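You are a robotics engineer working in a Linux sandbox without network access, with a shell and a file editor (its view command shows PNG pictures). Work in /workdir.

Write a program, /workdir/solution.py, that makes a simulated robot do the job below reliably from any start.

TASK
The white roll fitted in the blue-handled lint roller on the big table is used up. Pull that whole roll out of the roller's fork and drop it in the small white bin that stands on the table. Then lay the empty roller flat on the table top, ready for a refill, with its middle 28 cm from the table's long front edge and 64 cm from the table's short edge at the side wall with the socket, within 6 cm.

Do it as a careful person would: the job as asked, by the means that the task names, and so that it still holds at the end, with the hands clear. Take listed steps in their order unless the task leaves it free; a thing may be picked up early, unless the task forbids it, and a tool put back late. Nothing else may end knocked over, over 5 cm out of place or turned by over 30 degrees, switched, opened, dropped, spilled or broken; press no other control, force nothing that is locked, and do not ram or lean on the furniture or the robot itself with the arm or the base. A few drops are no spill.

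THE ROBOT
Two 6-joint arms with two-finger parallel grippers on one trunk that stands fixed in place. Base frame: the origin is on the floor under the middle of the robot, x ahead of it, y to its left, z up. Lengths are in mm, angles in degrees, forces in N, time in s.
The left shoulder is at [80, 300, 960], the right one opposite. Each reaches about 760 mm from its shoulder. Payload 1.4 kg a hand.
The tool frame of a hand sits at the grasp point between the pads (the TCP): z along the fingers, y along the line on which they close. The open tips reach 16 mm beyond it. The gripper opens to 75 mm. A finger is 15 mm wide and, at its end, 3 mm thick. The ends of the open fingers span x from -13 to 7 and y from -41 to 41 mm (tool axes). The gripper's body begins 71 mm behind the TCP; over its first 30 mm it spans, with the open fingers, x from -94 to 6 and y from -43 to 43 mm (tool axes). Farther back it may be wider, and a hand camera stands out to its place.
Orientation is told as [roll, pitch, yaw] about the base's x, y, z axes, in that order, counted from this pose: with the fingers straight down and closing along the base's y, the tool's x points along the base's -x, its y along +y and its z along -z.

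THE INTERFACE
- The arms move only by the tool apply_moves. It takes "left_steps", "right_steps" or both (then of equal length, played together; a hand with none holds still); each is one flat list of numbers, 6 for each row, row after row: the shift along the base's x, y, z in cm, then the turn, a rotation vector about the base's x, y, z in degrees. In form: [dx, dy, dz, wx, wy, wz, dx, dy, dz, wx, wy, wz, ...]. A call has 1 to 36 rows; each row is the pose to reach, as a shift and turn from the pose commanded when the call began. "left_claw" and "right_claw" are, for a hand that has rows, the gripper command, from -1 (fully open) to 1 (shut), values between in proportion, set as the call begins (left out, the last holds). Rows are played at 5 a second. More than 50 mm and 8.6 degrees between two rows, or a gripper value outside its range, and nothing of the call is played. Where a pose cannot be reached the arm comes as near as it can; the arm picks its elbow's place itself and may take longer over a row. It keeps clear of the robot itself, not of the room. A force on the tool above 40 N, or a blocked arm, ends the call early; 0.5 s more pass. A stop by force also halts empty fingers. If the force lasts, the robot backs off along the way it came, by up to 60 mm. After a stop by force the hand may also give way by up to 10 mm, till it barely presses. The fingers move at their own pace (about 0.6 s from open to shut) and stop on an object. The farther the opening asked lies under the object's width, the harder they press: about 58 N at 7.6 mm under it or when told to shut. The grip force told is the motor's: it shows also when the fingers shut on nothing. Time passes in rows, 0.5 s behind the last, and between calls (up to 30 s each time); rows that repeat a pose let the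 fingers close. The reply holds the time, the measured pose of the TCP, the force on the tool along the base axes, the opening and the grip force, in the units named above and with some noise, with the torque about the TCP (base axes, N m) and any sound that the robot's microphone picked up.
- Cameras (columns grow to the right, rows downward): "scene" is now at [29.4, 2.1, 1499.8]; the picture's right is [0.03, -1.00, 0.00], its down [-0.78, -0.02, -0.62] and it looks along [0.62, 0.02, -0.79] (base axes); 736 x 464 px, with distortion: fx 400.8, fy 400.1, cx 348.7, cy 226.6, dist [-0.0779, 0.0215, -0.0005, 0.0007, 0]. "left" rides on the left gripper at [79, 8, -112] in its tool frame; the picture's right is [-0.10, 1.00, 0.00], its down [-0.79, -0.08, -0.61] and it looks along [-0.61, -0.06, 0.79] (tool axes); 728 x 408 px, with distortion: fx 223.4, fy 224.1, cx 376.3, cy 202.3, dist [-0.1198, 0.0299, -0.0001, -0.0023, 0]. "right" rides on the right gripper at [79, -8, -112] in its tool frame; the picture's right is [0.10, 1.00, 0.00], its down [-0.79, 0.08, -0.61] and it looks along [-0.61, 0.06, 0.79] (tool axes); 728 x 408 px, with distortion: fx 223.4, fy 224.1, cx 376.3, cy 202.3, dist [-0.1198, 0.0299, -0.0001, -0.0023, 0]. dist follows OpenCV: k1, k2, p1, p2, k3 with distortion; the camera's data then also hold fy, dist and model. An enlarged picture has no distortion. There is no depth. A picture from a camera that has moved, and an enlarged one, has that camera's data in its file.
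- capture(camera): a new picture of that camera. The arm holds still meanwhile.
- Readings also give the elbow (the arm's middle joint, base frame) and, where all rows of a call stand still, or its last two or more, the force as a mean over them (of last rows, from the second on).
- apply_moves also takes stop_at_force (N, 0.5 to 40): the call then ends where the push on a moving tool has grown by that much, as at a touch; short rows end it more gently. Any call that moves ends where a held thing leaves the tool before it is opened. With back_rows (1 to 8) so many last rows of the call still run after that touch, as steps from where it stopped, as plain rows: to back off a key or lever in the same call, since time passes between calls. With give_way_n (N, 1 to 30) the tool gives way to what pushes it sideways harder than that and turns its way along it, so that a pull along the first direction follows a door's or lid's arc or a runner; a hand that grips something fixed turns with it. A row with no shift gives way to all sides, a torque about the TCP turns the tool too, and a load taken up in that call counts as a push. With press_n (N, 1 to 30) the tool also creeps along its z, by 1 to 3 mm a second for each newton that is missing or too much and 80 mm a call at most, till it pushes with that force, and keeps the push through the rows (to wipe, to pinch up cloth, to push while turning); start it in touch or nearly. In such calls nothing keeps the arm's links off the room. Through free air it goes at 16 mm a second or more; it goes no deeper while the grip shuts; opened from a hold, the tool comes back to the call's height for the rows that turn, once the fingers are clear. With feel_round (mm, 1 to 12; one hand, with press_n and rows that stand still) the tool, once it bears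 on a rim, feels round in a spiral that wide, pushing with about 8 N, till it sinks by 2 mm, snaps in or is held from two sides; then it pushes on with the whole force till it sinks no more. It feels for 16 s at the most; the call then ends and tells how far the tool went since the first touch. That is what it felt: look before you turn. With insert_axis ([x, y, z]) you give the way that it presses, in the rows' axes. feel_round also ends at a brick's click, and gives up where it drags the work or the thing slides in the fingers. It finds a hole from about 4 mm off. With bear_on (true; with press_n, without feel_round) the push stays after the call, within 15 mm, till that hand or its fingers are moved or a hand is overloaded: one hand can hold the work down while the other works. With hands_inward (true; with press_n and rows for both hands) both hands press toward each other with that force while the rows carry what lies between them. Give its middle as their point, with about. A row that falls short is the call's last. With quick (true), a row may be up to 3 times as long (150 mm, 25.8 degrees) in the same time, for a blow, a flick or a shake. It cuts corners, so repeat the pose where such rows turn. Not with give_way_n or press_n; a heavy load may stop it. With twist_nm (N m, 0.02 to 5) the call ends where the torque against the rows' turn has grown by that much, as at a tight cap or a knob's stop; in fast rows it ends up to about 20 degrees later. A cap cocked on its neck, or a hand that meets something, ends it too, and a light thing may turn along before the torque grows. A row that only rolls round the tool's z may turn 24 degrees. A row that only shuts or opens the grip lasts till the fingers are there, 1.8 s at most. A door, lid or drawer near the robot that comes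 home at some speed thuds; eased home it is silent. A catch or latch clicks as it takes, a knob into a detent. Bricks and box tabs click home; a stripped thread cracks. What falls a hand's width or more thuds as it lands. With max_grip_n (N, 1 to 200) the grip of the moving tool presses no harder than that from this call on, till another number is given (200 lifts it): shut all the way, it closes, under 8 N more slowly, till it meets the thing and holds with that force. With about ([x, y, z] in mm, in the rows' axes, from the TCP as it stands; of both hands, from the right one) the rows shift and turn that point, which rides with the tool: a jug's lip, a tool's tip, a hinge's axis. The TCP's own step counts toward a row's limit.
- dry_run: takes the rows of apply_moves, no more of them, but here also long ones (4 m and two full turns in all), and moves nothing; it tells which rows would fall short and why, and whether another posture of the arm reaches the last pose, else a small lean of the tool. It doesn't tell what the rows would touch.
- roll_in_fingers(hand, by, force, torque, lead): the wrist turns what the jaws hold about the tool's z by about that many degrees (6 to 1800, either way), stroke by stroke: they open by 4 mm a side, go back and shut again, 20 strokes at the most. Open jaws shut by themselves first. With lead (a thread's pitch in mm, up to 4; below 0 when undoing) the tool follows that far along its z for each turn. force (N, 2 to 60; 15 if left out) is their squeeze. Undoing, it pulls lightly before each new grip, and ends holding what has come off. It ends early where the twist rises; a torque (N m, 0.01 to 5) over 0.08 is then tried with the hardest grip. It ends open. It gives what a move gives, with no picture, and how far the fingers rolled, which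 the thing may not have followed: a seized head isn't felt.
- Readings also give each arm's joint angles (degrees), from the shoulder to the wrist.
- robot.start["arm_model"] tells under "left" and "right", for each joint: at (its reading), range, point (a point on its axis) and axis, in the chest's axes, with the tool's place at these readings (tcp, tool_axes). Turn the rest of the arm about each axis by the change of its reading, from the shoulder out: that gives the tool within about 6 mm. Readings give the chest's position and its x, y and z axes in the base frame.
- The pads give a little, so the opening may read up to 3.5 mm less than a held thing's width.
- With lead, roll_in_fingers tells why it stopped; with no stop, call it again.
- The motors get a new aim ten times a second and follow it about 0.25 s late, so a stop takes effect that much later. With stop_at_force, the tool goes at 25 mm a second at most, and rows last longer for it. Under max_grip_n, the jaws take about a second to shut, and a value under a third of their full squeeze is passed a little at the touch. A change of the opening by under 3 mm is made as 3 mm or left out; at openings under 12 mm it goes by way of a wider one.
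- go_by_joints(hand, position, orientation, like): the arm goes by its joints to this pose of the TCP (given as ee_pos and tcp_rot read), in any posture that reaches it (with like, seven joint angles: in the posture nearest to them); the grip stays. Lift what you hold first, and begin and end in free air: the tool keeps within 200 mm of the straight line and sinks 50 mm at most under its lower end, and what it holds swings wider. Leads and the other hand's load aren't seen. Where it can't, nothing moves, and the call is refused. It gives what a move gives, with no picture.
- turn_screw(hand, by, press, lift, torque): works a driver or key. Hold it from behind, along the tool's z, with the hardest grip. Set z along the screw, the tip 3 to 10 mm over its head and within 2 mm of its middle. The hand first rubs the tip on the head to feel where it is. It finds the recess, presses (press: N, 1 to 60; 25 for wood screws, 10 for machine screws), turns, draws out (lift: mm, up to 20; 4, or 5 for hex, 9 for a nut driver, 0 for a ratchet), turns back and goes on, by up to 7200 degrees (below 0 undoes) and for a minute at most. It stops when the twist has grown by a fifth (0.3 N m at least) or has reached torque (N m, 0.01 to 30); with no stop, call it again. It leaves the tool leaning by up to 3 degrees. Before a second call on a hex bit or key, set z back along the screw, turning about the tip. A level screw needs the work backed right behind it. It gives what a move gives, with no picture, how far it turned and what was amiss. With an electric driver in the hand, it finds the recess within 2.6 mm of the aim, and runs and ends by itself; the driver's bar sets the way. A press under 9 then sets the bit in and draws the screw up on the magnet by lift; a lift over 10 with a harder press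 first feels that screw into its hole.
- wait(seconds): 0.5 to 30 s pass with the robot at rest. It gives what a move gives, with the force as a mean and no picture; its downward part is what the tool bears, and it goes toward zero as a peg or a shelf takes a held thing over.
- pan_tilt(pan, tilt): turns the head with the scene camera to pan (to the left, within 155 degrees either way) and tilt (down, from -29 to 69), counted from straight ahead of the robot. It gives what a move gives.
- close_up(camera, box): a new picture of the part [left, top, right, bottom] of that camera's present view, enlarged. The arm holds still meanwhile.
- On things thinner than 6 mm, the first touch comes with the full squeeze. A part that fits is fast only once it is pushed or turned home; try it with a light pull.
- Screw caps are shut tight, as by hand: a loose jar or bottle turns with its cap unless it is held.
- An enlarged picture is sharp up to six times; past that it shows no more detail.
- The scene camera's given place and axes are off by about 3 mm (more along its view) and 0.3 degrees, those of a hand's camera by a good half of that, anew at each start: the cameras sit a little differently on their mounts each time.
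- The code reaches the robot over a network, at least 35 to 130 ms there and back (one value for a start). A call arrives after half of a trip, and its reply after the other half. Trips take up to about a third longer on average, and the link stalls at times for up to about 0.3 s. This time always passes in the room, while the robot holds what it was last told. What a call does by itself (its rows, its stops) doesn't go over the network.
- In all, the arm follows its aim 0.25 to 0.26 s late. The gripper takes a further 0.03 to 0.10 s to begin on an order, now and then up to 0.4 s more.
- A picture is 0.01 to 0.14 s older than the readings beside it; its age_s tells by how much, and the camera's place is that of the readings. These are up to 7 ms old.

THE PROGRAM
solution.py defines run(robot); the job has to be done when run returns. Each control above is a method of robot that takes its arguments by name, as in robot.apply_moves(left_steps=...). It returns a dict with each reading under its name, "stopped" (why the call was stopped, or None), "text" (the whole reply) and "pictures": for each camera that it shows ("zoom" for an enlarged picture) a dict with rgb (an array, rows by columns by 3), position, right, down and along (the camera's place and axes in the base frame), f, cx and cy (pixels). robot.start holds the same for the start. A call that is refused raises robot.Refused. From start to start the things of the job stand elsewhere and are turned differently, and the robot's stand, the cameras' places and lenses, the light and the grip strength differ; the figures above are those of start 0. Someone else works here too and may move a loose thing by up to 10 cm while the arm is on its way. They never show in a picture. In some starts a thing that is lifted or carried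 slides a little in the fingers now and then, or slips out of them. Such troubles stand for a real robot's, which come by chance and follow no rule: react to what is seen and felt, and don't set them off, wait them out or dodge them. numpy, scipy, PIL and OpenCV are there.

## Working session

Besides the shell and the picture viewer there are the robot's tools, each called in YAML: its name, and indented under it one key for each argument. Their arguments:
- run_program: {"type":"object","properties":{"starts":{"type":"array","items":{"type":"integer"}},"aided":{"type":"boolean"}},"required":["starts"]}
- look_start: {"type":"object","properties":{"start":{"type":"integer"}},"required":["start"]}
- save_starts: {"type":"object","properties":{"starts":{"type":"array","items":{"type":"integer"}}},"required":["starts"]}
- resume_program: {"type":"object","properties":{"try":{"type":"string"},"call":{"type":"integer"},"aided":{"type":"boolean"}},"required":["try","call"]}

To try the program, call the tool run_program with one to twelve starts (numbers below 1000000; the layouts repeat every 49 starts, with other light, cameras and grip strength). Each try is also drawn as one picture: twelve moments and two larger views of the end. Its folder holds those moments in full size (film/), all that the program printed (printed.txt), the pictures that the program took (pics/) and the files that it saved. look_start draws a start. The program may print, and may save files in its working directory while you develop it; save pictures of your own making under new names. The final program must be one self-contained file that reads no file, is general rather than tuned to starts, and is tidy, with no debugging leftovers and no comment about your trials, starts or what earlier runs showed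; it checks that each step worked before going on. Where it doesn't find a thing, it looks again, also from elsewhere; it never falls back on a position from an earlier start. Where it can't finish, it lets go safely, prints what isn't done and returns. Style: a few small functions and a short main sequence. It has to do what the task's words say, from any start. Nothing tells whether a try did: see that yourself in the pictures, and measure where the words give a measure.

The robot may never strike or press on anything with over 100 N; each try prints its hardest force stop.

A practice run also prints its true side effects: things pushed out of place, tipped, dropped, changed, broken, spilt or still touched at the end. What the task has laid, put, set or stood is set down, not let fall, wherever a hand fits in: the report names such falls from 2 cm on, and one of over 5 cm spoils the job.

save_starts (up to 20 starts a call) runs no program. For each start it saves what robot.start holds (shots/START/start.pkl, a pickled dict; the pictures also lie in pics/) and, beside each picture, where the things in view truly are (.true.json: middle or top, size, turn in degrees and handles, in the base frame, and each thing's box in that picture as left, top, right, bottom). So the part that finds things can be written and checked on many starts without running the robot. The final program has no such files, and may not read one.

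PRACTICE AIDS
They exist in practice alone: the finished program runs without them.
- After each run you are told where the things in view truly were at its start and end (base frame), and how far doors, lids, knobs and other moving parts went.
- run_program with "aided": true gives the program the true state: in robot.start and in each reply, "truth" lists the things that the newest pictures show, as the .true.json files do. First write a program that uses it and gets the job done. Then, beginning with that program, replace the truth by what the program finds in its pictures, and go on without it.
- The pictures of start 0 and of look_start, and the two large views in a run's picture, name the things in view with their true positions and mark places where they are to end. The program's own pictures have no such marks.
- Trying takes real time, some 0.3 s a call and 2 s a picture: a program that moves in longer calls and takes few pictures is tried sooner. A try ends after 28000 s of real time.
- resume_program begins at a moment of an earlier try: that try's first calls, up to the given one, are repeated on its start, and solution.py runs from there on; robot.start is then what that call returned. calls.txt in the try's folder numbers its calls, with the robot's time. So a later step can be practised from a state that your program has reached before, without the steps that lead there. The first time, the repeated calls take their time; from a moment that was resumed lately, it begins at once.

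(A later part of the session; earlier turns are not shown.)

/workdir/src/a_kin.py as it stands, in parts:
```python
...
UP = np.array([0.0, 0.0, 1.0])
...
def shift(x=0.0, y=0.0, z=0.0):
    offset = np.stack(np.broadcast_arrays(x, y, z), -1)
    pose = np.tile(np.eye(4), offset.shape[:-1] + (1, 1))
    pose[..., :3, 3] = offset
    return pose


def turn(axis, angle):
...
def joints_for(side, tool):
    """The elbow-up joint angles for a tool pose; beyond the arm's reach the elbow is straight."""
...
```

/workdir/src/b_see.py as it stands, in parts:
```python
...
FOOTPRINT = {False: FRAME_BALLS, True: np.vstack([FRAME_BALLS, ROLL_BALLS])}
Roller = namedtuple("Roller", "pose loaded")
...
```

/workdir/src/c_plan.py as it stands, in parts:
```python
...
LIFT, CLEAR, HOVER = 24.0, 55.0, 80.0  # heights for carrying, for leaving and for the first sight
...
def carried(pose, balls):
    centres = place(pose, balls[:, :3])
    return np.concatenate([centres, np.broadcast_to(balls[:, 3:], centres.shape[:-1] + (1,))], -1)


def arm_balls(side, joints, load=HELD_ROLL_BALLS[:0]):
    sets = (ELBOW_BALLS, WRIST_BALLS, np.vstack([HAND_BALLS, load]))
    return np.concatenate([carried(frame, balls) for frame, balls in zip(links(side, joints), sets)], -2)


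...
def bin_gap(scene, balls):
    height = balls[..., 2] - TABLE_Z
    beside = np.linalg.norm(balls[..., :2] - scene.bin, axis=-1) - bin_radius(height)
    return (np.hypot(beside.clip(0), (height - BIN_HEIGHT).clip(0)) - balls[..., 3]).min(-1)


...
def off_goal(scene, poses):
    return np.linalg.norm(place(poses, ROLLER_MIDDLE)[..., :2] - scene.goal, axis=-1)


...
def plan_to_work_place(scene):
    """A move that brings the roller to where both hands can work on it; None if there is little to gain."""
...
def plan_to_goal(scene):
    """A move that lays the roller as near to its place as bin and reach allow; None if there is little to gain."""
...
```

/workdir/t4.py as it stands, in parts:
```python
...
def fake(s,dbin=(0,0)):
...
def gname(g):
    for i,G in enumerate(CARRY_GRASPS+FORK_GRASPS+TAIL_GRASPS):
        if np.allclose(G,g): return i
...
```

run_program:
  starts: [2021,2022,2023,2024,2025,2026,2027,2028,2029,2030,2031,2032]

```text
start 2021: the program ran to its end; ended at 219 s after 167 calls; force stops 0; side effects: none; picture: runs/036_start2021/film.png
truly, at the start (base frame, mm): blue lint roller middle [415.0, 8.0, 774.0], turned 77.0 degrees; blue roller's fitted roll middle [343.0, 24.0, 779.0], turned 77.0 degrees; table bin middle [559.0, -274.0, 820.0], turned -29.0 degrees; clothes care table top [547.0, 300.0, 760.0], turned -45.0 degrees; blue roller drum middle [343.0, 24.0, 779.0], turned to 0.0 degrees (shut 0.0, open 360.0); blue roller's outer sheet middle [679.0, 170.0, 780.0], its own corners [[664.0, 218.0, 807.0], [717.0, 136.0, 807.0], [687.0, 116.0, 802.0], [634.0, 199.0, 802.0]], 48% lying open; polo shirt middle [394.0, 649.0, 762.0], its own corners (two of the hem, then the upper outer ends) [[6.0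, 613.0, 762.0], [358.0, 260.0, 762.0], [774.0, 487.0, 761.0], [233.0, 1029.0, 761.0]], the middle of its top edge [615.0, 870.0, 762.0], 100% lying open; wrapped refill drum middle [788.0, 258.0, 779.0], turned to 0.0 degrees (shut 0.0, open 360.0); refill wrapper middle [788.0, 258.0, 780.0], its own corners [[745.0, 281.0, 799.0], [830.0, 232.0, 799.0], [829.0, 230.0, 799.0], [744.0, 279.0, 799.0]], 37% lying open; top care table drawer middle [750.0, -278.0, 618.0], slid to 0.0 (shut 0.0, open 359.0)
truly, at the end (base frame, mm): blue lint roller middle [516.0, 23.0, 768.0], turned -178.0 degrees; blue roller's fitted roll middle [577.0, -275.0, 820.0], turned 173.0 degrees; table bin middle [560.0, -274.0, 820.0], turned -29.0 degrees; clothes care table top [547.0, 300.0, 760.0], turned -45.0 degrees; polo shirt middle [394.0, 649.0, 762.0], its own corners (two of the hem, then the upper outer ends) [[6.0, 613.0, 762.0], [358.0, 260.0, 762.0], [774.0, 487.0, 761.0], [233.0, 1029.0, 761.0]], the middle of its top edge [615.0, 870.0, 762.0], 100% lying open; blue roller drum middle [577.0, -275.0, 820.0], turned to -22.6 degrees (shut 0.0, open 360.0)
truly, parts that move: blue roller drum turns from 0 (shut) to 360 (open) degrees: 0 at the start, -22.6 to 0 on the way, -22.6 at the end; wrapped refill drum turns from 0 (shut) to 360 (open) degrees: 0 at the start, 0 to 0 on the way, 0 at the end; top care table drawer slides from 0 (shut) to 359 (open) mm: 0 at the start, 0 to 0 on the way, 0 at the end; fabric spray pump slides from 0 (shut) to 5 (open) mm: -0 at the start, -0 to -0 on the way, -0 at the end

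start 2022: the program ran to its end; ended at 162 s after 122 calls; force stops 0; side effects: none; picture: runs/036_start2022/film.png
truly, at the start (base frame, mm): blue lint roller middle [361.0, 33.0, 774.0], turned 152.0 degrees; blue roller's fitted roll middle [327.0, -32.0, 779.0], turned 152.0 degrees; table bin middle [488.0, -211.0, 820.0], turned 144.0 degrees; clothes care table top [583.0, 264.0, 760.0], turned -45.0 degrees; blue roller drum middle [327.0, -32.0, 779.0], turned to 0.0 degrees (shut 0.0, open 360.0); polo shirt middle [429.0, 613.0, 762.0], its own corners (two of the hem, then the upper outer ends) [[42.0, 578.0, 762.0], [393.0, 225.0, 762.0], [809.0, 452.0, 761.0], [268.0, 993.0, 761.0]], the middle of its top edge [650.0, 834.0, 762.0], 100% lying open; blue roller's outer sheet middle [714.0, 134.0, 780.0], its own corners [[699.0, 183.0, 807.0], [752.0, 101.0, 807.0], [722.0, 81.0, 802.0], [669.0, 163.0, 802.0]], 48% lying open; wrapped refill drum middle [824.0, 223.0, 779.0], turned to 0.0 degrees (shut 0.0, open 360.0); refill wrapper middle [824.0, 223.0, 780.0], its own corners [[780.0, 245.0, 799.0], [865.0, 196.0, 799.0], [864.0, 195.0, 799.0], [779.0, 244.0, 799.0]], 37% lying open
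truly, at the end (base frame, mm): blue lint roller middle [543.0, 8.0, 768.0], turned 130.0 degrees; blue roller's fitted roll middle [503.0, -205.0, 819.0], turned -147.0 degrees; table bin middle [489.0, -210.0, 820.0], turned 144.0 degrees; clothes care table top [583.0, 264.0, 760.0], turned -45.0 degrees; polo shirt middle [429.0, 613.0, 762.0], its own corners (two of the hem, then the upper outer ends) [[42.0, 578.0, 762.0], [393.0, 225.0, 762.0], [809.0, 452.0, 761.0], [268.0, 993.0, 761.0]], the middle of its top edge [650.0, 834.0, 762.0], 100% lying open; blue roller drum middle [503.0, -205.0, 819.0], turned to 4.6 degrees (shut 0.0, open 360.0)
truly, parts that move: blue roller drum turns from 0 (shut) to 360 (open) degrees: 0 at the start, -0.3 to 4.6 on the way, 4.6 at the end; wrapped refill drum turns from 0 (shut) to 360 (open) degrees: 0 at the start, 0 to 0 on the way, 0 at the end; top care table drawer slides from 0 (shut) to 359 (open) mm: 0 at the start, 0 to 0 on the way, 0 at the end

start 2023: the program ran to its end; ended at 205 s after 155 calls; force stops 0; side effects: none; picture: runs/036_start2023/film.png
truly, at the start (base frame, mm): blue lint roller middle [304.0, 167.0, 774.0], turned -156.0 degrees; blue roller's fitted roll middle [334.0, 100.0, 779.0], turned -156.0 degrees; table bin middle [472.0, -141.0, 820.0], turned -119.0 degrees; clothes care table top [512.0, 335.0, 760.0], turned -45.0 degrees; blue roller drum middle [334.0, 100.0, 779.0], turned to 0.0 degrees (shut 0.0, open 360.0); blue roller's outer sheet middle [643.0, 205.0, 780.0], its own corners [[628.0, 254.0, 807.0], [682.0, 171.0, 807.0], [652.0, 152.0, 802.0], [598.0, 234.0, 802.0]], 48% lying open; wrapped refill drum middle [753.0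, 293.0, 779.0], turned to 0.0 degrees (shut 0.0, open 360.0); refill wrapper middle [753.0, 293.0, 780.0], its own corners [[710.0, 316.0, 799.0], [794.0, 267.0, 799.0], [793.0, 265.0, 799.0], [709.0, 314.0, 799.0]], 37% lying open; polo shirt middle [358.0, 684.0, 762.0], its own corners (two of the hem, then the upper outer ends) [[-29.0, 649.0, 762.0], [322.0, 295.0, 762.0], [738.0, 522.0, 761.0], [197.0, 1064.0, 761.0]], the middle of its top edge [580.0, 905.0, 762.0], 100% lying open; top care table drawer middle [715.0, -243.0, 618.0], slid to 0.0 (shut 0.0, open 359.0); fabric spray pump middle [813.0, 389.0, 912.0], slid to -0.0 (shut 0.0, open 5.0); fabric spray bottle middle [813.0, 389.0, 830.0], turned -45.0 degrees
truly, at the end (base frame, mm): blue lint roller middle [493.0, 62.0, 768.0], turned 140.0 degrees; blue roller's fitted roll middle [489.0, -133.0, 819.0], turned -134.0 degrees; table bin middle [473.0, -141.0, 820.0], turned -119.0 degrees; clothes care table top [512.0, 335.0, 760.0], turned -45.0 degrees; polo shirt middle [358.0, 684.0, 762.0], its own corners (two of the hem, then the upper outer ends) [[-29.0, 649.0, 762.0], [322.0, 295.0, 762.0], [738.0, 522.0, 761.0], [197.0, 1064.0, 761.0]], the middle of its top edge [580.0, 905.0, 762.0], 100% lying open
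truly, parts that move: blue roller drum turns from 0 (shut) to 360 (open) degrees: 0 at the start, -0.2 to 25.2 on the way, 25.2 at the end; wrapped refill drum turns from 0 (shut) to 360 (open) degrees: 0 at the start, 0 to 0 on the way, 0 at the end; top care table drawer slides from 0 (shut) to 359 (open) mm: 0 at the start, 0 to 0 on the way, 0 at the end; fabric spray pump slides from 0 (shut) to 5 (open) mm: -0 at the start, -0 to -0 on the way, -0 at the end

start 2024: the program ran to its end; ended at 204 s after 161 calls; force stops 0; side effects: none; picture: runs/036_start2024/film.png
truly, at the start (base frame, mm): blue lint roller middle [446.0, 12.0, 774.0], turned 10.0 degrees; blue roller's fitted roll middle [433.0, 84.0, 779.0], turned 10.0 degrees; table bin middle [553.0, -296.0, 820.0], turned -97.0 degrees; clothes care table top [583.0, 264.0, 760.0], turned -45.0 degrees; blue roller drum middle [433.0, 84.0, 779.0], turned to 0.0 degrees (shut 0.0, open 360.0); polo shirt middle [429.0, 613.0, 762.0], its own corners (two of the hem, then the upper outer ends) [[42.0, 578.0, 762.0], [393.0, 225.0, 762.0], [809.0, 452.0, 761.0], [268.0, 993.0, 761.0]], the middle of its top edge [650.0, 834.0, 762.0], 100% lying open; blue roller's outer sheet middle [714.0, 134.0, 780.0], its own corners [[699.0, 183.0, 807.0], [752.0, 101.0, 807.0], [722.0, 81.0, 802.0], [669.0, 163.0, 802.0]], 48% lying open; wrapped refill drum middle [824.0, 223.0, 779.0], turned to 0.0 degrees (shut 0.0, open 360.0); refill wrapper middle [824.0, 223.0, 780.0], its own corners [[780.0, 245.0, 799.0], [865.0, 196.0, 799.0], [864.0, 195.0, 799.0], [779.0, 244.0, 799.0]], 37% lying open
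truly, at the end (base frame, mm): blue lint roller middle [564.0, -3.0, 768.0], turned 159.0 degrees; blue roller's fitted roll middle [573.0, -292.0, 820.0], turned 176.0 degrees; table bin middle [554.0, -296.0, 820.0], turned -97.0 degrees; clothes care table top [583.0, 264.0, 760.0], turned -45.0 degrees; polo shirt middle [429.0, 613.0, 762.0], its own corners (two of the hem, then the upper outer ends) [[42.0, 578.0, 762.0], [393.0, 225.0, 762.0], [809.0, 452.0, 761.0], [268.0, 993.0, 761.0]], the middle of its top edge [650.0, 834.0, 762.0], 100% lying open; blue roller drum middle [573.0, -292.0, 820.0], turned to -3.7 degrees (shut 0.0, open 360.0)
truly, parts that move: blue roller drum turns from 0 (shut) to 360 (open) degrees: 0 at the start, -3.7 to 0.5 on the way, -3.7 at the end; wrapped refill drum turns from 0 (shut) to 360 (open) degrees: 0 at the start, 0 to 0 on the way, 0 at the end; top care table drawer slides from 0 (shut) to 359 (open) mm: 0 at the start, 0 to 0 on the way, 0 at the end

start 2025: the program ran to its end; ended at 190 s after 157 calls; force stops 0; side effects: none; picture: runs/036_start2025/film.png
truly, at the start (base frame, mm): blue lint roller middle [333.0, 43.0, 774.0], turned -32.0 degrees; blue roller's fitted roll middle [372.0, 105.0, 779.0], turned -32.0 degrees; table bin middle [508.0, -170.0, 820.0], turned -35.0 degrees; clothes care table top [547.0, 300.0, 760.0], turned -45.0 degrees; blue roller drum middle [372.0, 105.0, 779.0], turned to 0.0 degrees (shut 0.0, open 360.0); blue roller's outer sheet middle [679.0, 170.0, 780.0], its own corners [[664.0, 218.0, 807.0], [717.0, 136.0, 807.0], [687.0, 116.0, 802.0], [634.0, 199.0, 802.0]], 48% lying open; polo shirt middle [394.0, 649.0, 762.0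], its own corners (two of the hem, then the upper outer ends) [[6.0, 613.0, 762.0], [358.0, 260.0, 762.0], [774.0, 487.0, 761.0], [233.0, 1029.0, 761.0]], the middle of its top edge [615.0, 870.0, 762.0], 100% lying open; wrapped refill drum middle [788.0, 258.0, 779.0], turned to 0.0 degrees (shut 0.0, open 360.0); refill wrapper middle [788.0, 258.0, 780.0], its own corners [[745.0, 281.0, 799.0], [830.0, 232.0, 799.0], [829.0, 230.0, 799.0], [744.0, 279.0, 799.0]], 37% lying open; top care table drawer middle [750.0, -278.0, 618.0], slid to 0.0 (shut 0.0, open 359.0)
truly, at the end (base frame, mm): blue lint roller middle [526.0, 25.0, 768.0], turned 180.0 degrees; blue roller's fitted roll middle [524.0, -164.0, 819.0], turned -153.0 degrees; table bin middle [509.0, -170.0, 820.0], turned -35.0 degrees; clothes care table top [547.0, 300.0, 760.0], turned -45.0 degrees; polo shirt middle [394.0, 649.0, 762.0], its own corners (two of the hem, then the upper outer ends) [[6.0, 613.0, 762.0], [358.0, 260.0, 762.0], [774.0, 487.0, 761.0], [233.0, 1029.0, 761.0]], the middle of its top edge [615.0, 870.0, 762.0], 100% lying open
truly, parts that move: blue roller drum turns from 0 (shut) to 360 (open) degrees: 0 at the start, -17.7 to 11.8 on the way, 11.8 at the end; wrapped refill drum turns from 0 (shut) to 360 (open) degrees: 0 at the start, 0 to 0 on the way, 0 at the end; top care table drawer slides from 0 (shut) to 359 (open) mm: 0 at the start, 0 to 0 on the way, 0 at the end; fabric spray pump slides from 0 (shut) to 5 (open) mm: -0 at the start, -0 to -0 on the way, -0 at the end

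start 2026: the program ran to its end; ended at 199 s after 162 calls; force stops 0; side effects: none; picture: runs/036_start2026/film.png
truly, at the start (base frame, mm): blue lint roller middle [416.0, 82.0, 774.0], turned 91.0 degrees; blue roller's fitted roll middle [343.0, 81.0, 779.0], turned 91.0 degrees; table bin middle [637.0, -120.0, 820.0], turned -160.0 degrees; clothes care table top [618.0, 371.0, 760.0], turned -45.0 degrees; blue roller drum middle [343.0, 81.0, 779.0], turned to 0.0 degrees (shut 0.0, open 360.0); blue roller's outer sheet middle [749.0, 240.0, 780.0], its own corners [[734.0, 289.0, 807.0], [788.0, 207.0, 807.0], [758.0, 187.0, 802.0], [704.0, 269.0, 802.0]], 48% lying open; polo shirt middle [464.0, 719.0, 762.0], its own corners (two of the hem, then the upper outer ends) [[77.0, 684.0, 762.0], [428.0, 331.0, 762.0], [844.0, 558.0, 761.0], [303.0, 1100.0, 761.0]], the middle of its top edge [686.0, 940.0, 762.0], 100% lying open
truly, at the end (base frame, mm): blue lint roller middle [603.0, 90.0, 768.0], turned -129.0 degrees; blue roller's fitted roll middle [655.0, -115.0, 820.0], turned -150.0 degrees; table bin middle [638.0, -119.0, 820.0], turned -160.0 degrees; clothes care table top [618.0, 371.0, 760.0], turned -45.0 degrees; polo shirt middle [464.0, 719.0, 762.0], its own corners (two of the hem, then the upper outer ends) [[77.0, 684.0, 762.0], [428.0, 331.0, 762.0], [844.0, 558.0, 761.0], [303.0, 1100.0, 761.0]], the middle of its top edge [686.0, 940.0, 762.0], 100% lying open
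truly, parts that move: blue roller drum turns from 0 (shut) to 360 (open) degrees: 0 at the start, -22.5 to 0 on the way, -17.4 at the end; top care table drawer slides from 0 (shut) to 359 (open) mm: 0 at the start, 0 to 0 on the way, 0 at the end; wrapped refill drum turns from 0 (shut) to 360 (open) degrees: 0 at the start, 0 to 0 on the way, 0 at the end

start 2027: the program ran to its end; ended at 194 s after 157 calls; force stops 0; side effects: none; picture: runs/036_start2027/film.png
truly, at the start (base frame, mm): blue lint roller middle [383.0, 139.0, 774.0], turned 103.0 degrees; blue roller's fitted roll middle [312.0, 122.0, 779.0], turned 103.0 degrees; table bin middle [509.0, -180.0, 820.0], turned -64.0 degrees; clothes care table top [547.0, 300.0, 760.0], turned -45.0 degrees; blue roller drum middle [312.0, 122.0, 779.0], turned to 0.0 degrees (shut 0.0, open 360.0); blue roller's outer sheet middle [679.0, 170.0, 780.0], its own corners [[664.0, 218.0, 807.0], [717.0, 136.0, 807.0], [687.0, 116.0, 802.0], [634.0, 199.0, 802.0]], 48% lying open; polo shirt middle [394.0, 649.0, 762.0], its own corners (two of the hem, then the upper outer ends) [[6.0, 613.0, 762.0], [358.0, 260.0, 762.0], [774.0, 487.0, 761.0], [233.0, 1029.0, 761.0]], the middle of its top edge [615.0, 870.0, 762.0], 100% lying open; wrapped refill drum middle [788.0, 258.0, 779.0], turned to 0.0 degrees (shut 0.0, open 360.0); refill wrapper middle [788.0, 258.0, 780.0], its own corners [[745.0, 281.0, 799.0], [830.0, 232.0, 799.0], [829.0, 230.0, 799.0], [744.0, 279.0, 799.0]], 37% lying open; top care table drawer middle [750.0, -278.0, 618.0], slid to 0.0 (shut 0.0, open 359.0)
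truly, at the end (base frame, mm): blue lint roller middle [526.0, 22.0, 768.0], turned -138.0 degrees; blue roller's fitted roll middle [522.0, -168.0, 820.0], turned -146.0 degrees; table bin middle [509.0, -179.0, 820.0], turned -64.0 degrees; clothes care table top [547.0, 300.0, 760.0], turned -45.0 degrees; polo shirt middle [394.0, 649.0, 762.0], its own corners (two of the hem, then the upper outer ends) [[6.0, 613.0, 762.0], [358.0, 260.0, 762.0], [774.0, 487.0, 761.0], [233.0, 1029.0, 761.0]], the middle of its top edge [615.0, 870.0, 762.0], 100% lying open
truly, parts that move: blue roller drum turns from 0 (shut) to 360 (open) degrees: 0 at the start, -27 to 0.2 on the way, -27 at the end; wrapped refill drum turns from 0 (shut) to 360 (open) degrees: 0 at the start, 0 to 0 on the way, 0 at the end; top care table drawer slides from 0 (shut) to 359 (open) mm: 0 at the start, 0 to 0 on the way, 0 at the end; fabric spray pump slides from 0 (shut) to 5 (open) mm: -0 at the start, -0 to -0 on the way, -0 at the end

start 2028: the program ran to its end; ended at 263 s after 206 calls; force stops 0; side effects: none; picture: runs/036_start2028/film.png
truly, at the start (base frame, mm): blue lint roller middle [487.0, 63.0, 774.0], turned 20.0 degrees; blue roller's fitted roll middle [462.0, 132.0, 779.0], turned 20.0 degrees; table bin middle [537.0, -158.0, 820.0], turned 129.0 degrees; clothes care table top [583.0, 335.0, 760.0], turned -45.0 degrees; blue roller drum middle [462.0, 132.0, 779.0], turned to 0.0 degrees (shut 0.0, open 360.0); blue roller's outer sheet middle [714.0, 205.0, 780.0], its own corners [[699.0, 254.0, 807.0], [752.0, 171.0, 807.0], [722.0, 152.0, 802.0], [669.0, 234.0, 802.0]], 48% lying open; polo shirt middle [429.0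, 684.0, 762.0], its own corners (two of the hem, then the upper outer ends) [[42.0, 649.0, 762.0], [393.0, 295.0, 762.0], [809.0, 522.0, 761.0], [268.0, 1064.0, 761.0]], the middle of its top edge [650.0, 905.0, 762.0], 100% lying open; wrapped refill drum middle [824.0, 293.0, 779.0], turned to 0.0 degrees (shut 0.0, open 360.0); refill wrapper middle [824.0, 293.0, 780.0], its own corners [[780.0, 316.0, 799.0], [865.0, 267.0, 799.0], [864.0, 265.0, 799.0], [779.0, 314.0, 799.0]], 37% lying open
truly, at the end (base frame, mm): blue lint roller middle [560.0, 57.0, 768.0], turned -151.0 degrees; blue roller's fitted roll middle [551.0, -154.0, 817.0], turned -149.0 degrees; table bin middle [538.0, -158.0, 820.0], turned 129.0 degrees; clothes care table top [583.0, 335.0, 760.0], turned -45.0 degrees; polo shirt middle [429.0, 684.0, 762.0], its own corners (two of the hem, then the upper outer ends) [[42.0, 649.0, 762.0], [393.0, 295.0, 762.0], [809.0, 522.0, 761.0], [268.0, 1064.0, 761.0]], the middle of its top edge [650.0, 905.0, 762.0], 100% lying open
truly, parts that move: blue roller drum turns from 0 (shut) to 360 (open) degrees: 0 at the start, -1 to 11.6 on the way, 11.6 at the end; wrapped refill drum turns from 0 (shut) to 360 (open) degrees: 0 at the start, 0 to 0 on the way, 0 at the end; fabric spray pump slides from 0 (shut) to 5 (open) mm: -0 at the start, -0 to -0 on the way, -0 at the end; top care table drawer slides from 0 (shut) to 359 (open) mm: 0 at the start, 0 to 0 on the way, 0 at the end

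start 2029: the program ran to its end; ended at 213 s after 167 calls; force stops 0; side effects: none; picture: runs/036_start2029/film.png
truly, at the start (base frame, mm): blue lint roller middle [439.0, 115.0, 774.0], turned 164.0 degrees; blue roller's fitted roll middle [419.0, 44.0, 779.0], turned 164.0 degrees; table bin middle [549.0, -28.0, 820.0], turned -131.0 degrees; clothes care table top [547.0, 300.0, 760.0], turned -45.0 degrees; blue roller drum middle [419.0, 44.0, 779.0], turned to 0.0 degrees (shut 0.0, open 360.0); blue roller's outer sheet middle [679.0, 170.0, 780.0], its own corners [[664.0, 218.0, 807.0], [717.0, 136.0, 807.0], [687.0, 116.0, 802.0], [634.0, 199.0, 802.0]], 48% lying open; polo shirt middle [394.0, 649.0, 762.0], its own corners (two of the hem, then the upper outer ends) [[6.0, 613.0, 762.0], [358.0, 260.0, 762.0], [774.0, 487.0, 761.0], [233.0, 1029.0, 761.0]], the middle of its top edge [615.0, 870.0, 762.0], 100% lying open; wrapped refill drum middle [788.0, 258.0, 779.0], turned to 0.0 degrees (shut 0.0, open 360.0); refill wrapper middle [788.0, 258.0, 780.0], its own corners [[745.0, 281.0, 799.0], [830.0, 232.0, 799.0], [829.0, 230.0, 799.0], [744.0, 279.0, 799.0]], 37% lying open; top care table drawer middle [750.0, -278.0, 618.0], slid to 0.0 (shut 0.0, open 359.0)
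truly, at the end (base frame, mm): blue lint roller middle [515.0, 37.0, 768.0], turned -42.0 degrees; blue roller's fitted roll middle [562.0, -15.0, 820.0], turned -136.0 degrees; table bin middle [550.0, -27.0, 820.0], turned -131.0 degrees; clothes care table top [547.0, 300.0, 760.0], turned -45.0 degrees; polo shirt middle [394.0, 649.0, 762.0], its own corners (two of the hem, then the upper outer ends) [[6.0, 613.0, 762.0], [358.0, 260.0, 762.0], [774.0, 487.0, 761.0], [233.0, 1029.0, 761.0]], the middle of its top edge [615.0, 870.0, 762.0], 100% lying open; dusting cloth middle [-31.0, 715.0, 763.0], its own corners [[-146.0, 707.0, 763.0], [-26.0, 604.0, 764.0], [78.0, 722.0, 763.0], [-41.0, 824.0, 764.0]], 100% lying open
truly, parts that move: blue roller drum turns from 0 (shut) to 360 (open) degrees: 0 at the start, -2 to 13.2 on the way, 13.2 at the end; wrapped refill drum turns from 0 (shut) to 360 (open) degrees: 0 at the start, 0 to 0 on the way, 0 at the end; top care table drawer slides from 0 (shut) to 359 (open) mm: 0 at the start, 0 to 0 on the way, 0 at the end; fabric spray pump slides from 0 (shut) to 5 (open) mm: -0 at the start, -0 to -0 on the way, -0 at the end

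start 2030: the program ran to its end; ended at 203 s after 165 calls; force stops 0; side effects: none; picture: runs/036_start2030/film.png
truly, at the start (base frame, mm): blue lint roller middle [340.0, 75.0, 774.0], turned -121.0 degrees; table bin middle [539.0, -3.0, 820.0], turned -156.0 degrees; clothes care table top [547.0, 300.0, 760.0], turned -45.0 degrees; blue roller drum middle [403.0, 37.0, 779.0], turned to 0.0 degrees (shut 0.0, open 360.0); blue roller's outer sheet middle [679.0, 170.0, 780.0], its own corners [[664.0, 218.0, 807.0], [717.0, 136.0, 807.0], [687.0, 116.0, 802.0], [634.0, 199.0, 802.0]], 48% lying open; polo shirt middle [394.0, 649.0, 762.0], its own corners (two of the hem, then the upper outer ends) [[6.0, 613.0, 762.0], [358.0, 260.0, 762.0], [774.0, 487.0, 761.0], [233.0, 1029.0, 761.0]], the middle of its top edge [615.0, 870.0, 762.0], 100% lying open; wrapped refill drum middle [788.0, 258.0, 779.0], turned to 0.0 degrees (shut 0.0, open 360.0); refill wrapper middle [788.0, 258.0, 780.0], its own corners [[745.0, 281.0, 799.0], [830.0, 232.0, 799.0], [829.0, 230.0, 799.0], [744.0, 279.0, 799.0]], 37% lying open; top care table drawer middle [750.0, -278.0, 618.0], slid to 0.0 (shut 0.0, open 359.0)
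truly, at the end (base frame, mm): blue lint roller middle [512.0, 44.0, 768.0], turned -37.0 degrees; blue roller's fitted roll middle [563.0, -2.0, 819.0], turned -150.0 degrees; table bin middle [547.0, -9.0, 820.0], turned -154.0 degrees; clothes care table top [547.0, 300.0, 760.0], turned -45.0 degrees; polo shirt middle [394.0, 649.0, 762.0], its own corners (two of the hem, then the upper outer ends) [[6.0, 613.0, 762.0], [358.0, 260.0, 762.0], [774.0, 487.0, 761.0], [233.0, 1029.0, 761.0]], the middle of its top edge [615.0, 870.0, 762.0], 100% lying open; dusting cloth middle [-31.0, 715.0, 763.0], its own corners [[-146.0, 707.0, 763.0], [-26.0, 604.0, 764.0], [78.0, 722.0, 763.0], [-41.0, 824.0, 764.0]], 100% lying open
truly, parts that move: blue roller drum turns from 0 (shut) to 360 (open) degrees: 0 at the start, -20.2 to 0 on the way, -14.2 at the end; wrapped refill drum turns from 0 (shut) to 360 (open) degrees: 0 at the start, 0 to 0 on the way, 0 at the end; top care table drawer slides from 0 (shut) to 359 (open) mm: 0 at the start, 0 to 0 on the way, 0 at the end; fabric spray pump slides from 0 (shut) to 5 (open) mm: -0 at the start, -0 to -0 on the way, -0 at the end

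start 2031: the program ran to its end; ended at 209 s after 163 calls; force stops 0; side effects: none; picture: runs/036_start2031/film.png
truly, at the start (base frame, mm): blue lint roller middle [539.0, 113.0, 774.0], turned 118.0 degrees; table bin middle [481.0, -123.0, 820.0], turned -63.0 degrees; clothes care table top [583.0, 335.0, 760.0], turned -45.0 degrees; blue roller drum middle [474.0, 78.0, 779.0], turned to 0.0 degrees (shut 0.0, open 360.0); blue roller's outer sheet middle [714.0, 205.0, 780.0], its own corners [[699.0, 254.0, 807.0], [752.0, 171.0, 807.0], [722.0, 152.0, 802.0], [669.0, 234.0, 802.0]], 48% lying open; polo shirt middle [429.0, 684.0, 762.0], its own corners (two of the hem, then the upper outer ends) [[42.0, 649.0, 762.0], [393.0, 295.0, 762.0], [809.0, 522.0, 761.0], [268.0, 1064.0, 761.0]], the middle of its top edge [650.0, 905.0, 762.0], 100% lying open; wrapped refill drum middle [824.0, 293.0, 779.0], turned to 0.0 degrees (shut 0.0, open 360.0); refill wrapper middle [824.0, 293.0, 780.0], its own corners [[780.0, 316.0, 799.0], [865.0, 267.0, 799.0], [864.0, 265.0, 799.0], [779.0, 314.0, 799.0]], 37% lying open
truly, at the end (base frame, mm): blue lint roller middle [549.0, 67.0, 768.0], turned -160.0 degrees; blue roller's fitted roll middle [497.0, -120.0, 819.0], turned -160.0 degrees; table bin middle [482.0, -123.0, 820.0], turned -63.0 degrees; clothes care table top [583.0, 335.0, 760.0], turned -45.0 degrees; polo shirt middle [429.0, 684.0, 762.0], its own corners (two of the hem, then the upper outer ends) [[42.0, 649.0, 762.0], [393.0, 295.0, 762.0], [809.0, 522.0, 761.0], [268.0, 1064.0, 761.0]], the middle of its top edge [650.0, 905.0, 762.0], 100% lying open
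truly, parts that move: blue roller drum turns from 0 (shut) to 360 (open) degrees: 0 at the start, -0.4 to 16.9 on the way, 16.9 at the end; wrapped refill drum turns from 0 (shut) to 360 (open) degrees: 0 at the start, 0 to 0 on the way, 0 at the end; fabric spray pump slides from 0 (shut) to 5 (open) mm: -0 at the start, -0 to -0 on the way, -0 at the end; top care table drawer slides from 0 (shut) to 359 (open) mm: 0 at the start, 0 to 0 on the way, 0 at the end

start 2032: the program ran to its end; ended at 205 s after 158 calls; force stops 0; side effects: none; picture: runs/036_start2032/film.png
truly, at the start (base frame, mm): blue lint roller middle [418.0, 65.0, 774.0], turned 120.0 degrees; blue roller's fitted roll middle [354.0, 29.0, 779.0], turned 120.0 degrees; table bin middle [504.0, -115.0, 820.0], turned -117.0 degrees; clothes care table top [618.0, 300.0, 760.0], turned -45.0 degrees; blue roller drum middle [354.0, 29.0, 779.0], turned to 0.0 degrees (shut 0.0, open 360.0); polo shirt middle [464.0, 649.0, 762.0], its own corners (two of the hem, then the upper outer ends) [[77.0, 613.0, 762.0], [428.0, 260.0, 762.0], [844.0, 487.0, 761.0], [303.0, 1029.0, 761.0]], the middle of its top edge [686.0, 870.0, 762.0], 100% lying open; blue roller's outer sheet middle [749.0, 170.0, 780.0], its own corners [[734.0, 218.0, 807.0], [788.0, 136.0, 807.0], [758.0, 116.0, 802.0], [704.0, 199.0, 802.0]], 48% lying open
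truly, at the end (base frame, mm): blue lint roller middle [593.0, 34.0, 768.0], turned 79.0 degrees; blue roller's fitted roll middle [521.0, -115.0, 818.0], turned -156.0 degrees; table bin middle [505.0, -115.0, 820.0], turned -117.0 degrees; clothes care table top [618.0, 300.0, 760.0], turned -45.0 degrees; polo shirt middle [464.0, 649.0, 762.0], its own corners (two of the hem, then the upper outer ends) [[77.0, 613.0, 762.0], [428.0, 260.0, 762.0], [844.0, 487.0, 761.0], [303.0, 1029.0, 761.0]], the middle of its top edge [686.0, 870.0, 762.0], 100% lying open
truly, parts that move: blue roller drum turns from 0 (shut) to 360 (open) degrees: 0 at the start, -0.3 to 17.8 on the way, 17.8 at the end; wrapped refill drum turns from 0 (shut) to 360 (open) degrees: 0 at the start, 0 to 0 on the way, 0 at the end; top care table drawer slides from 0 (shut) to 359 (open) mm: 0 at the start, 0 to 0 on the way, 0 at the end
```

```bash
cd /workdir && cat > t30.py <<'E'
src=open('t4.py').read().split("if __name__")[0]; exec(src)
def bg(sc,side,T): return bin_gap(sc,arm_balls(side,joints_for(side,T))).min()
def col(sc,side,P,g,way=UP): return bg(sc,side,np.array([P@shift(*h*way)@g for h in (0,20,40,60)]))
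for s in map(int,sys.argv[1:]):
    rng=np.random.default_rng(s); R=[]
    for k in range(14):
        sc=fake(s,rng.normal(0,3,2)); sc=sc._replace(goal=sc.goal+rng.normal(0,5,2))
        c=plan_to_work_place(sc); W=c.path[-1] if c else sc.roller.pose
        W=shift(*rng.normal(0,5,2))@W@turn('z',rng.normal(0,2))
        sc=sc._replace(roller=Roller(W,False)); c=plan_to_goal(sc)
        if c is None: print('NONE'); continue
        R.append((gname(c.grasp),bg(sc,c.side,shift(z=LIFT)@c.path@c.grasp),col(sc,c.side,c.path[-1],c.grasp),bin_gap(sc,carried(c.path,FOOTPRINT[False])).min(),off_goal(sc,c.path[-1])))
    R=np.array(R); print(s,'grasps',sorted(set(R[:,0].astype(int).tolist())),'| way,end,roller,off: min',R[:,1:].min(0),'med',np.median(R[:,1:],0),'max',R[:,1:].max(0),flush=True)
E
(python3 t30.py 20 21 43 33 > /tmp/a.txt & python3 t30.py 29 42 46 1 > /tmp/b.txt; wait); cat /tmp/a.txt /tmp/b.txt
```

```text
20 grasps [5, 8] | way,end,roller,off: min [17. 17. 15. 11.] med [21. 33. 19. 18.] max [35. 39. 24. 25.]
21 grasps [5] | way,end,roller,off: min [ 7. 22.  5. 29.] med [25. 26. 10. 36.] max [38. 29. 13. 40.]
43 grasps [9] | way,end,roller,off: min [21. 19.  5. 25.] med [27. 25. 11. 33.] max [37. 35. 16. 40.]
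33 grasps [9] | way,end,roller,off: min [33. 31. 11. 11.] med [37. 35. 18. 17.] max [42. 40. 25. 24.]
29 grasps [9] | way,end,roller,off: min [40. 38. 14.  0.] med [47. 45. 20.  0.] max [50. 58. 32.  8.]
42 grasps [8, 9] | way,end,roller,off: min [59. 59. 21.  0.] med [64. 63. 26.  0.] max [72. 70. 39.  0.]
46 grasps [1, 3, 4, 12] | way,end,roller,off: min [25. 25. 24.  0.] med [33. 28. 35.  0.] max [80. 78. 59.  8.]
1 grasps [0, 1] | way,end,roller,off: min [31. 30. 33.  0.] med [35. 35. 65.  0.] max [77. 74. 73.  0.]
```

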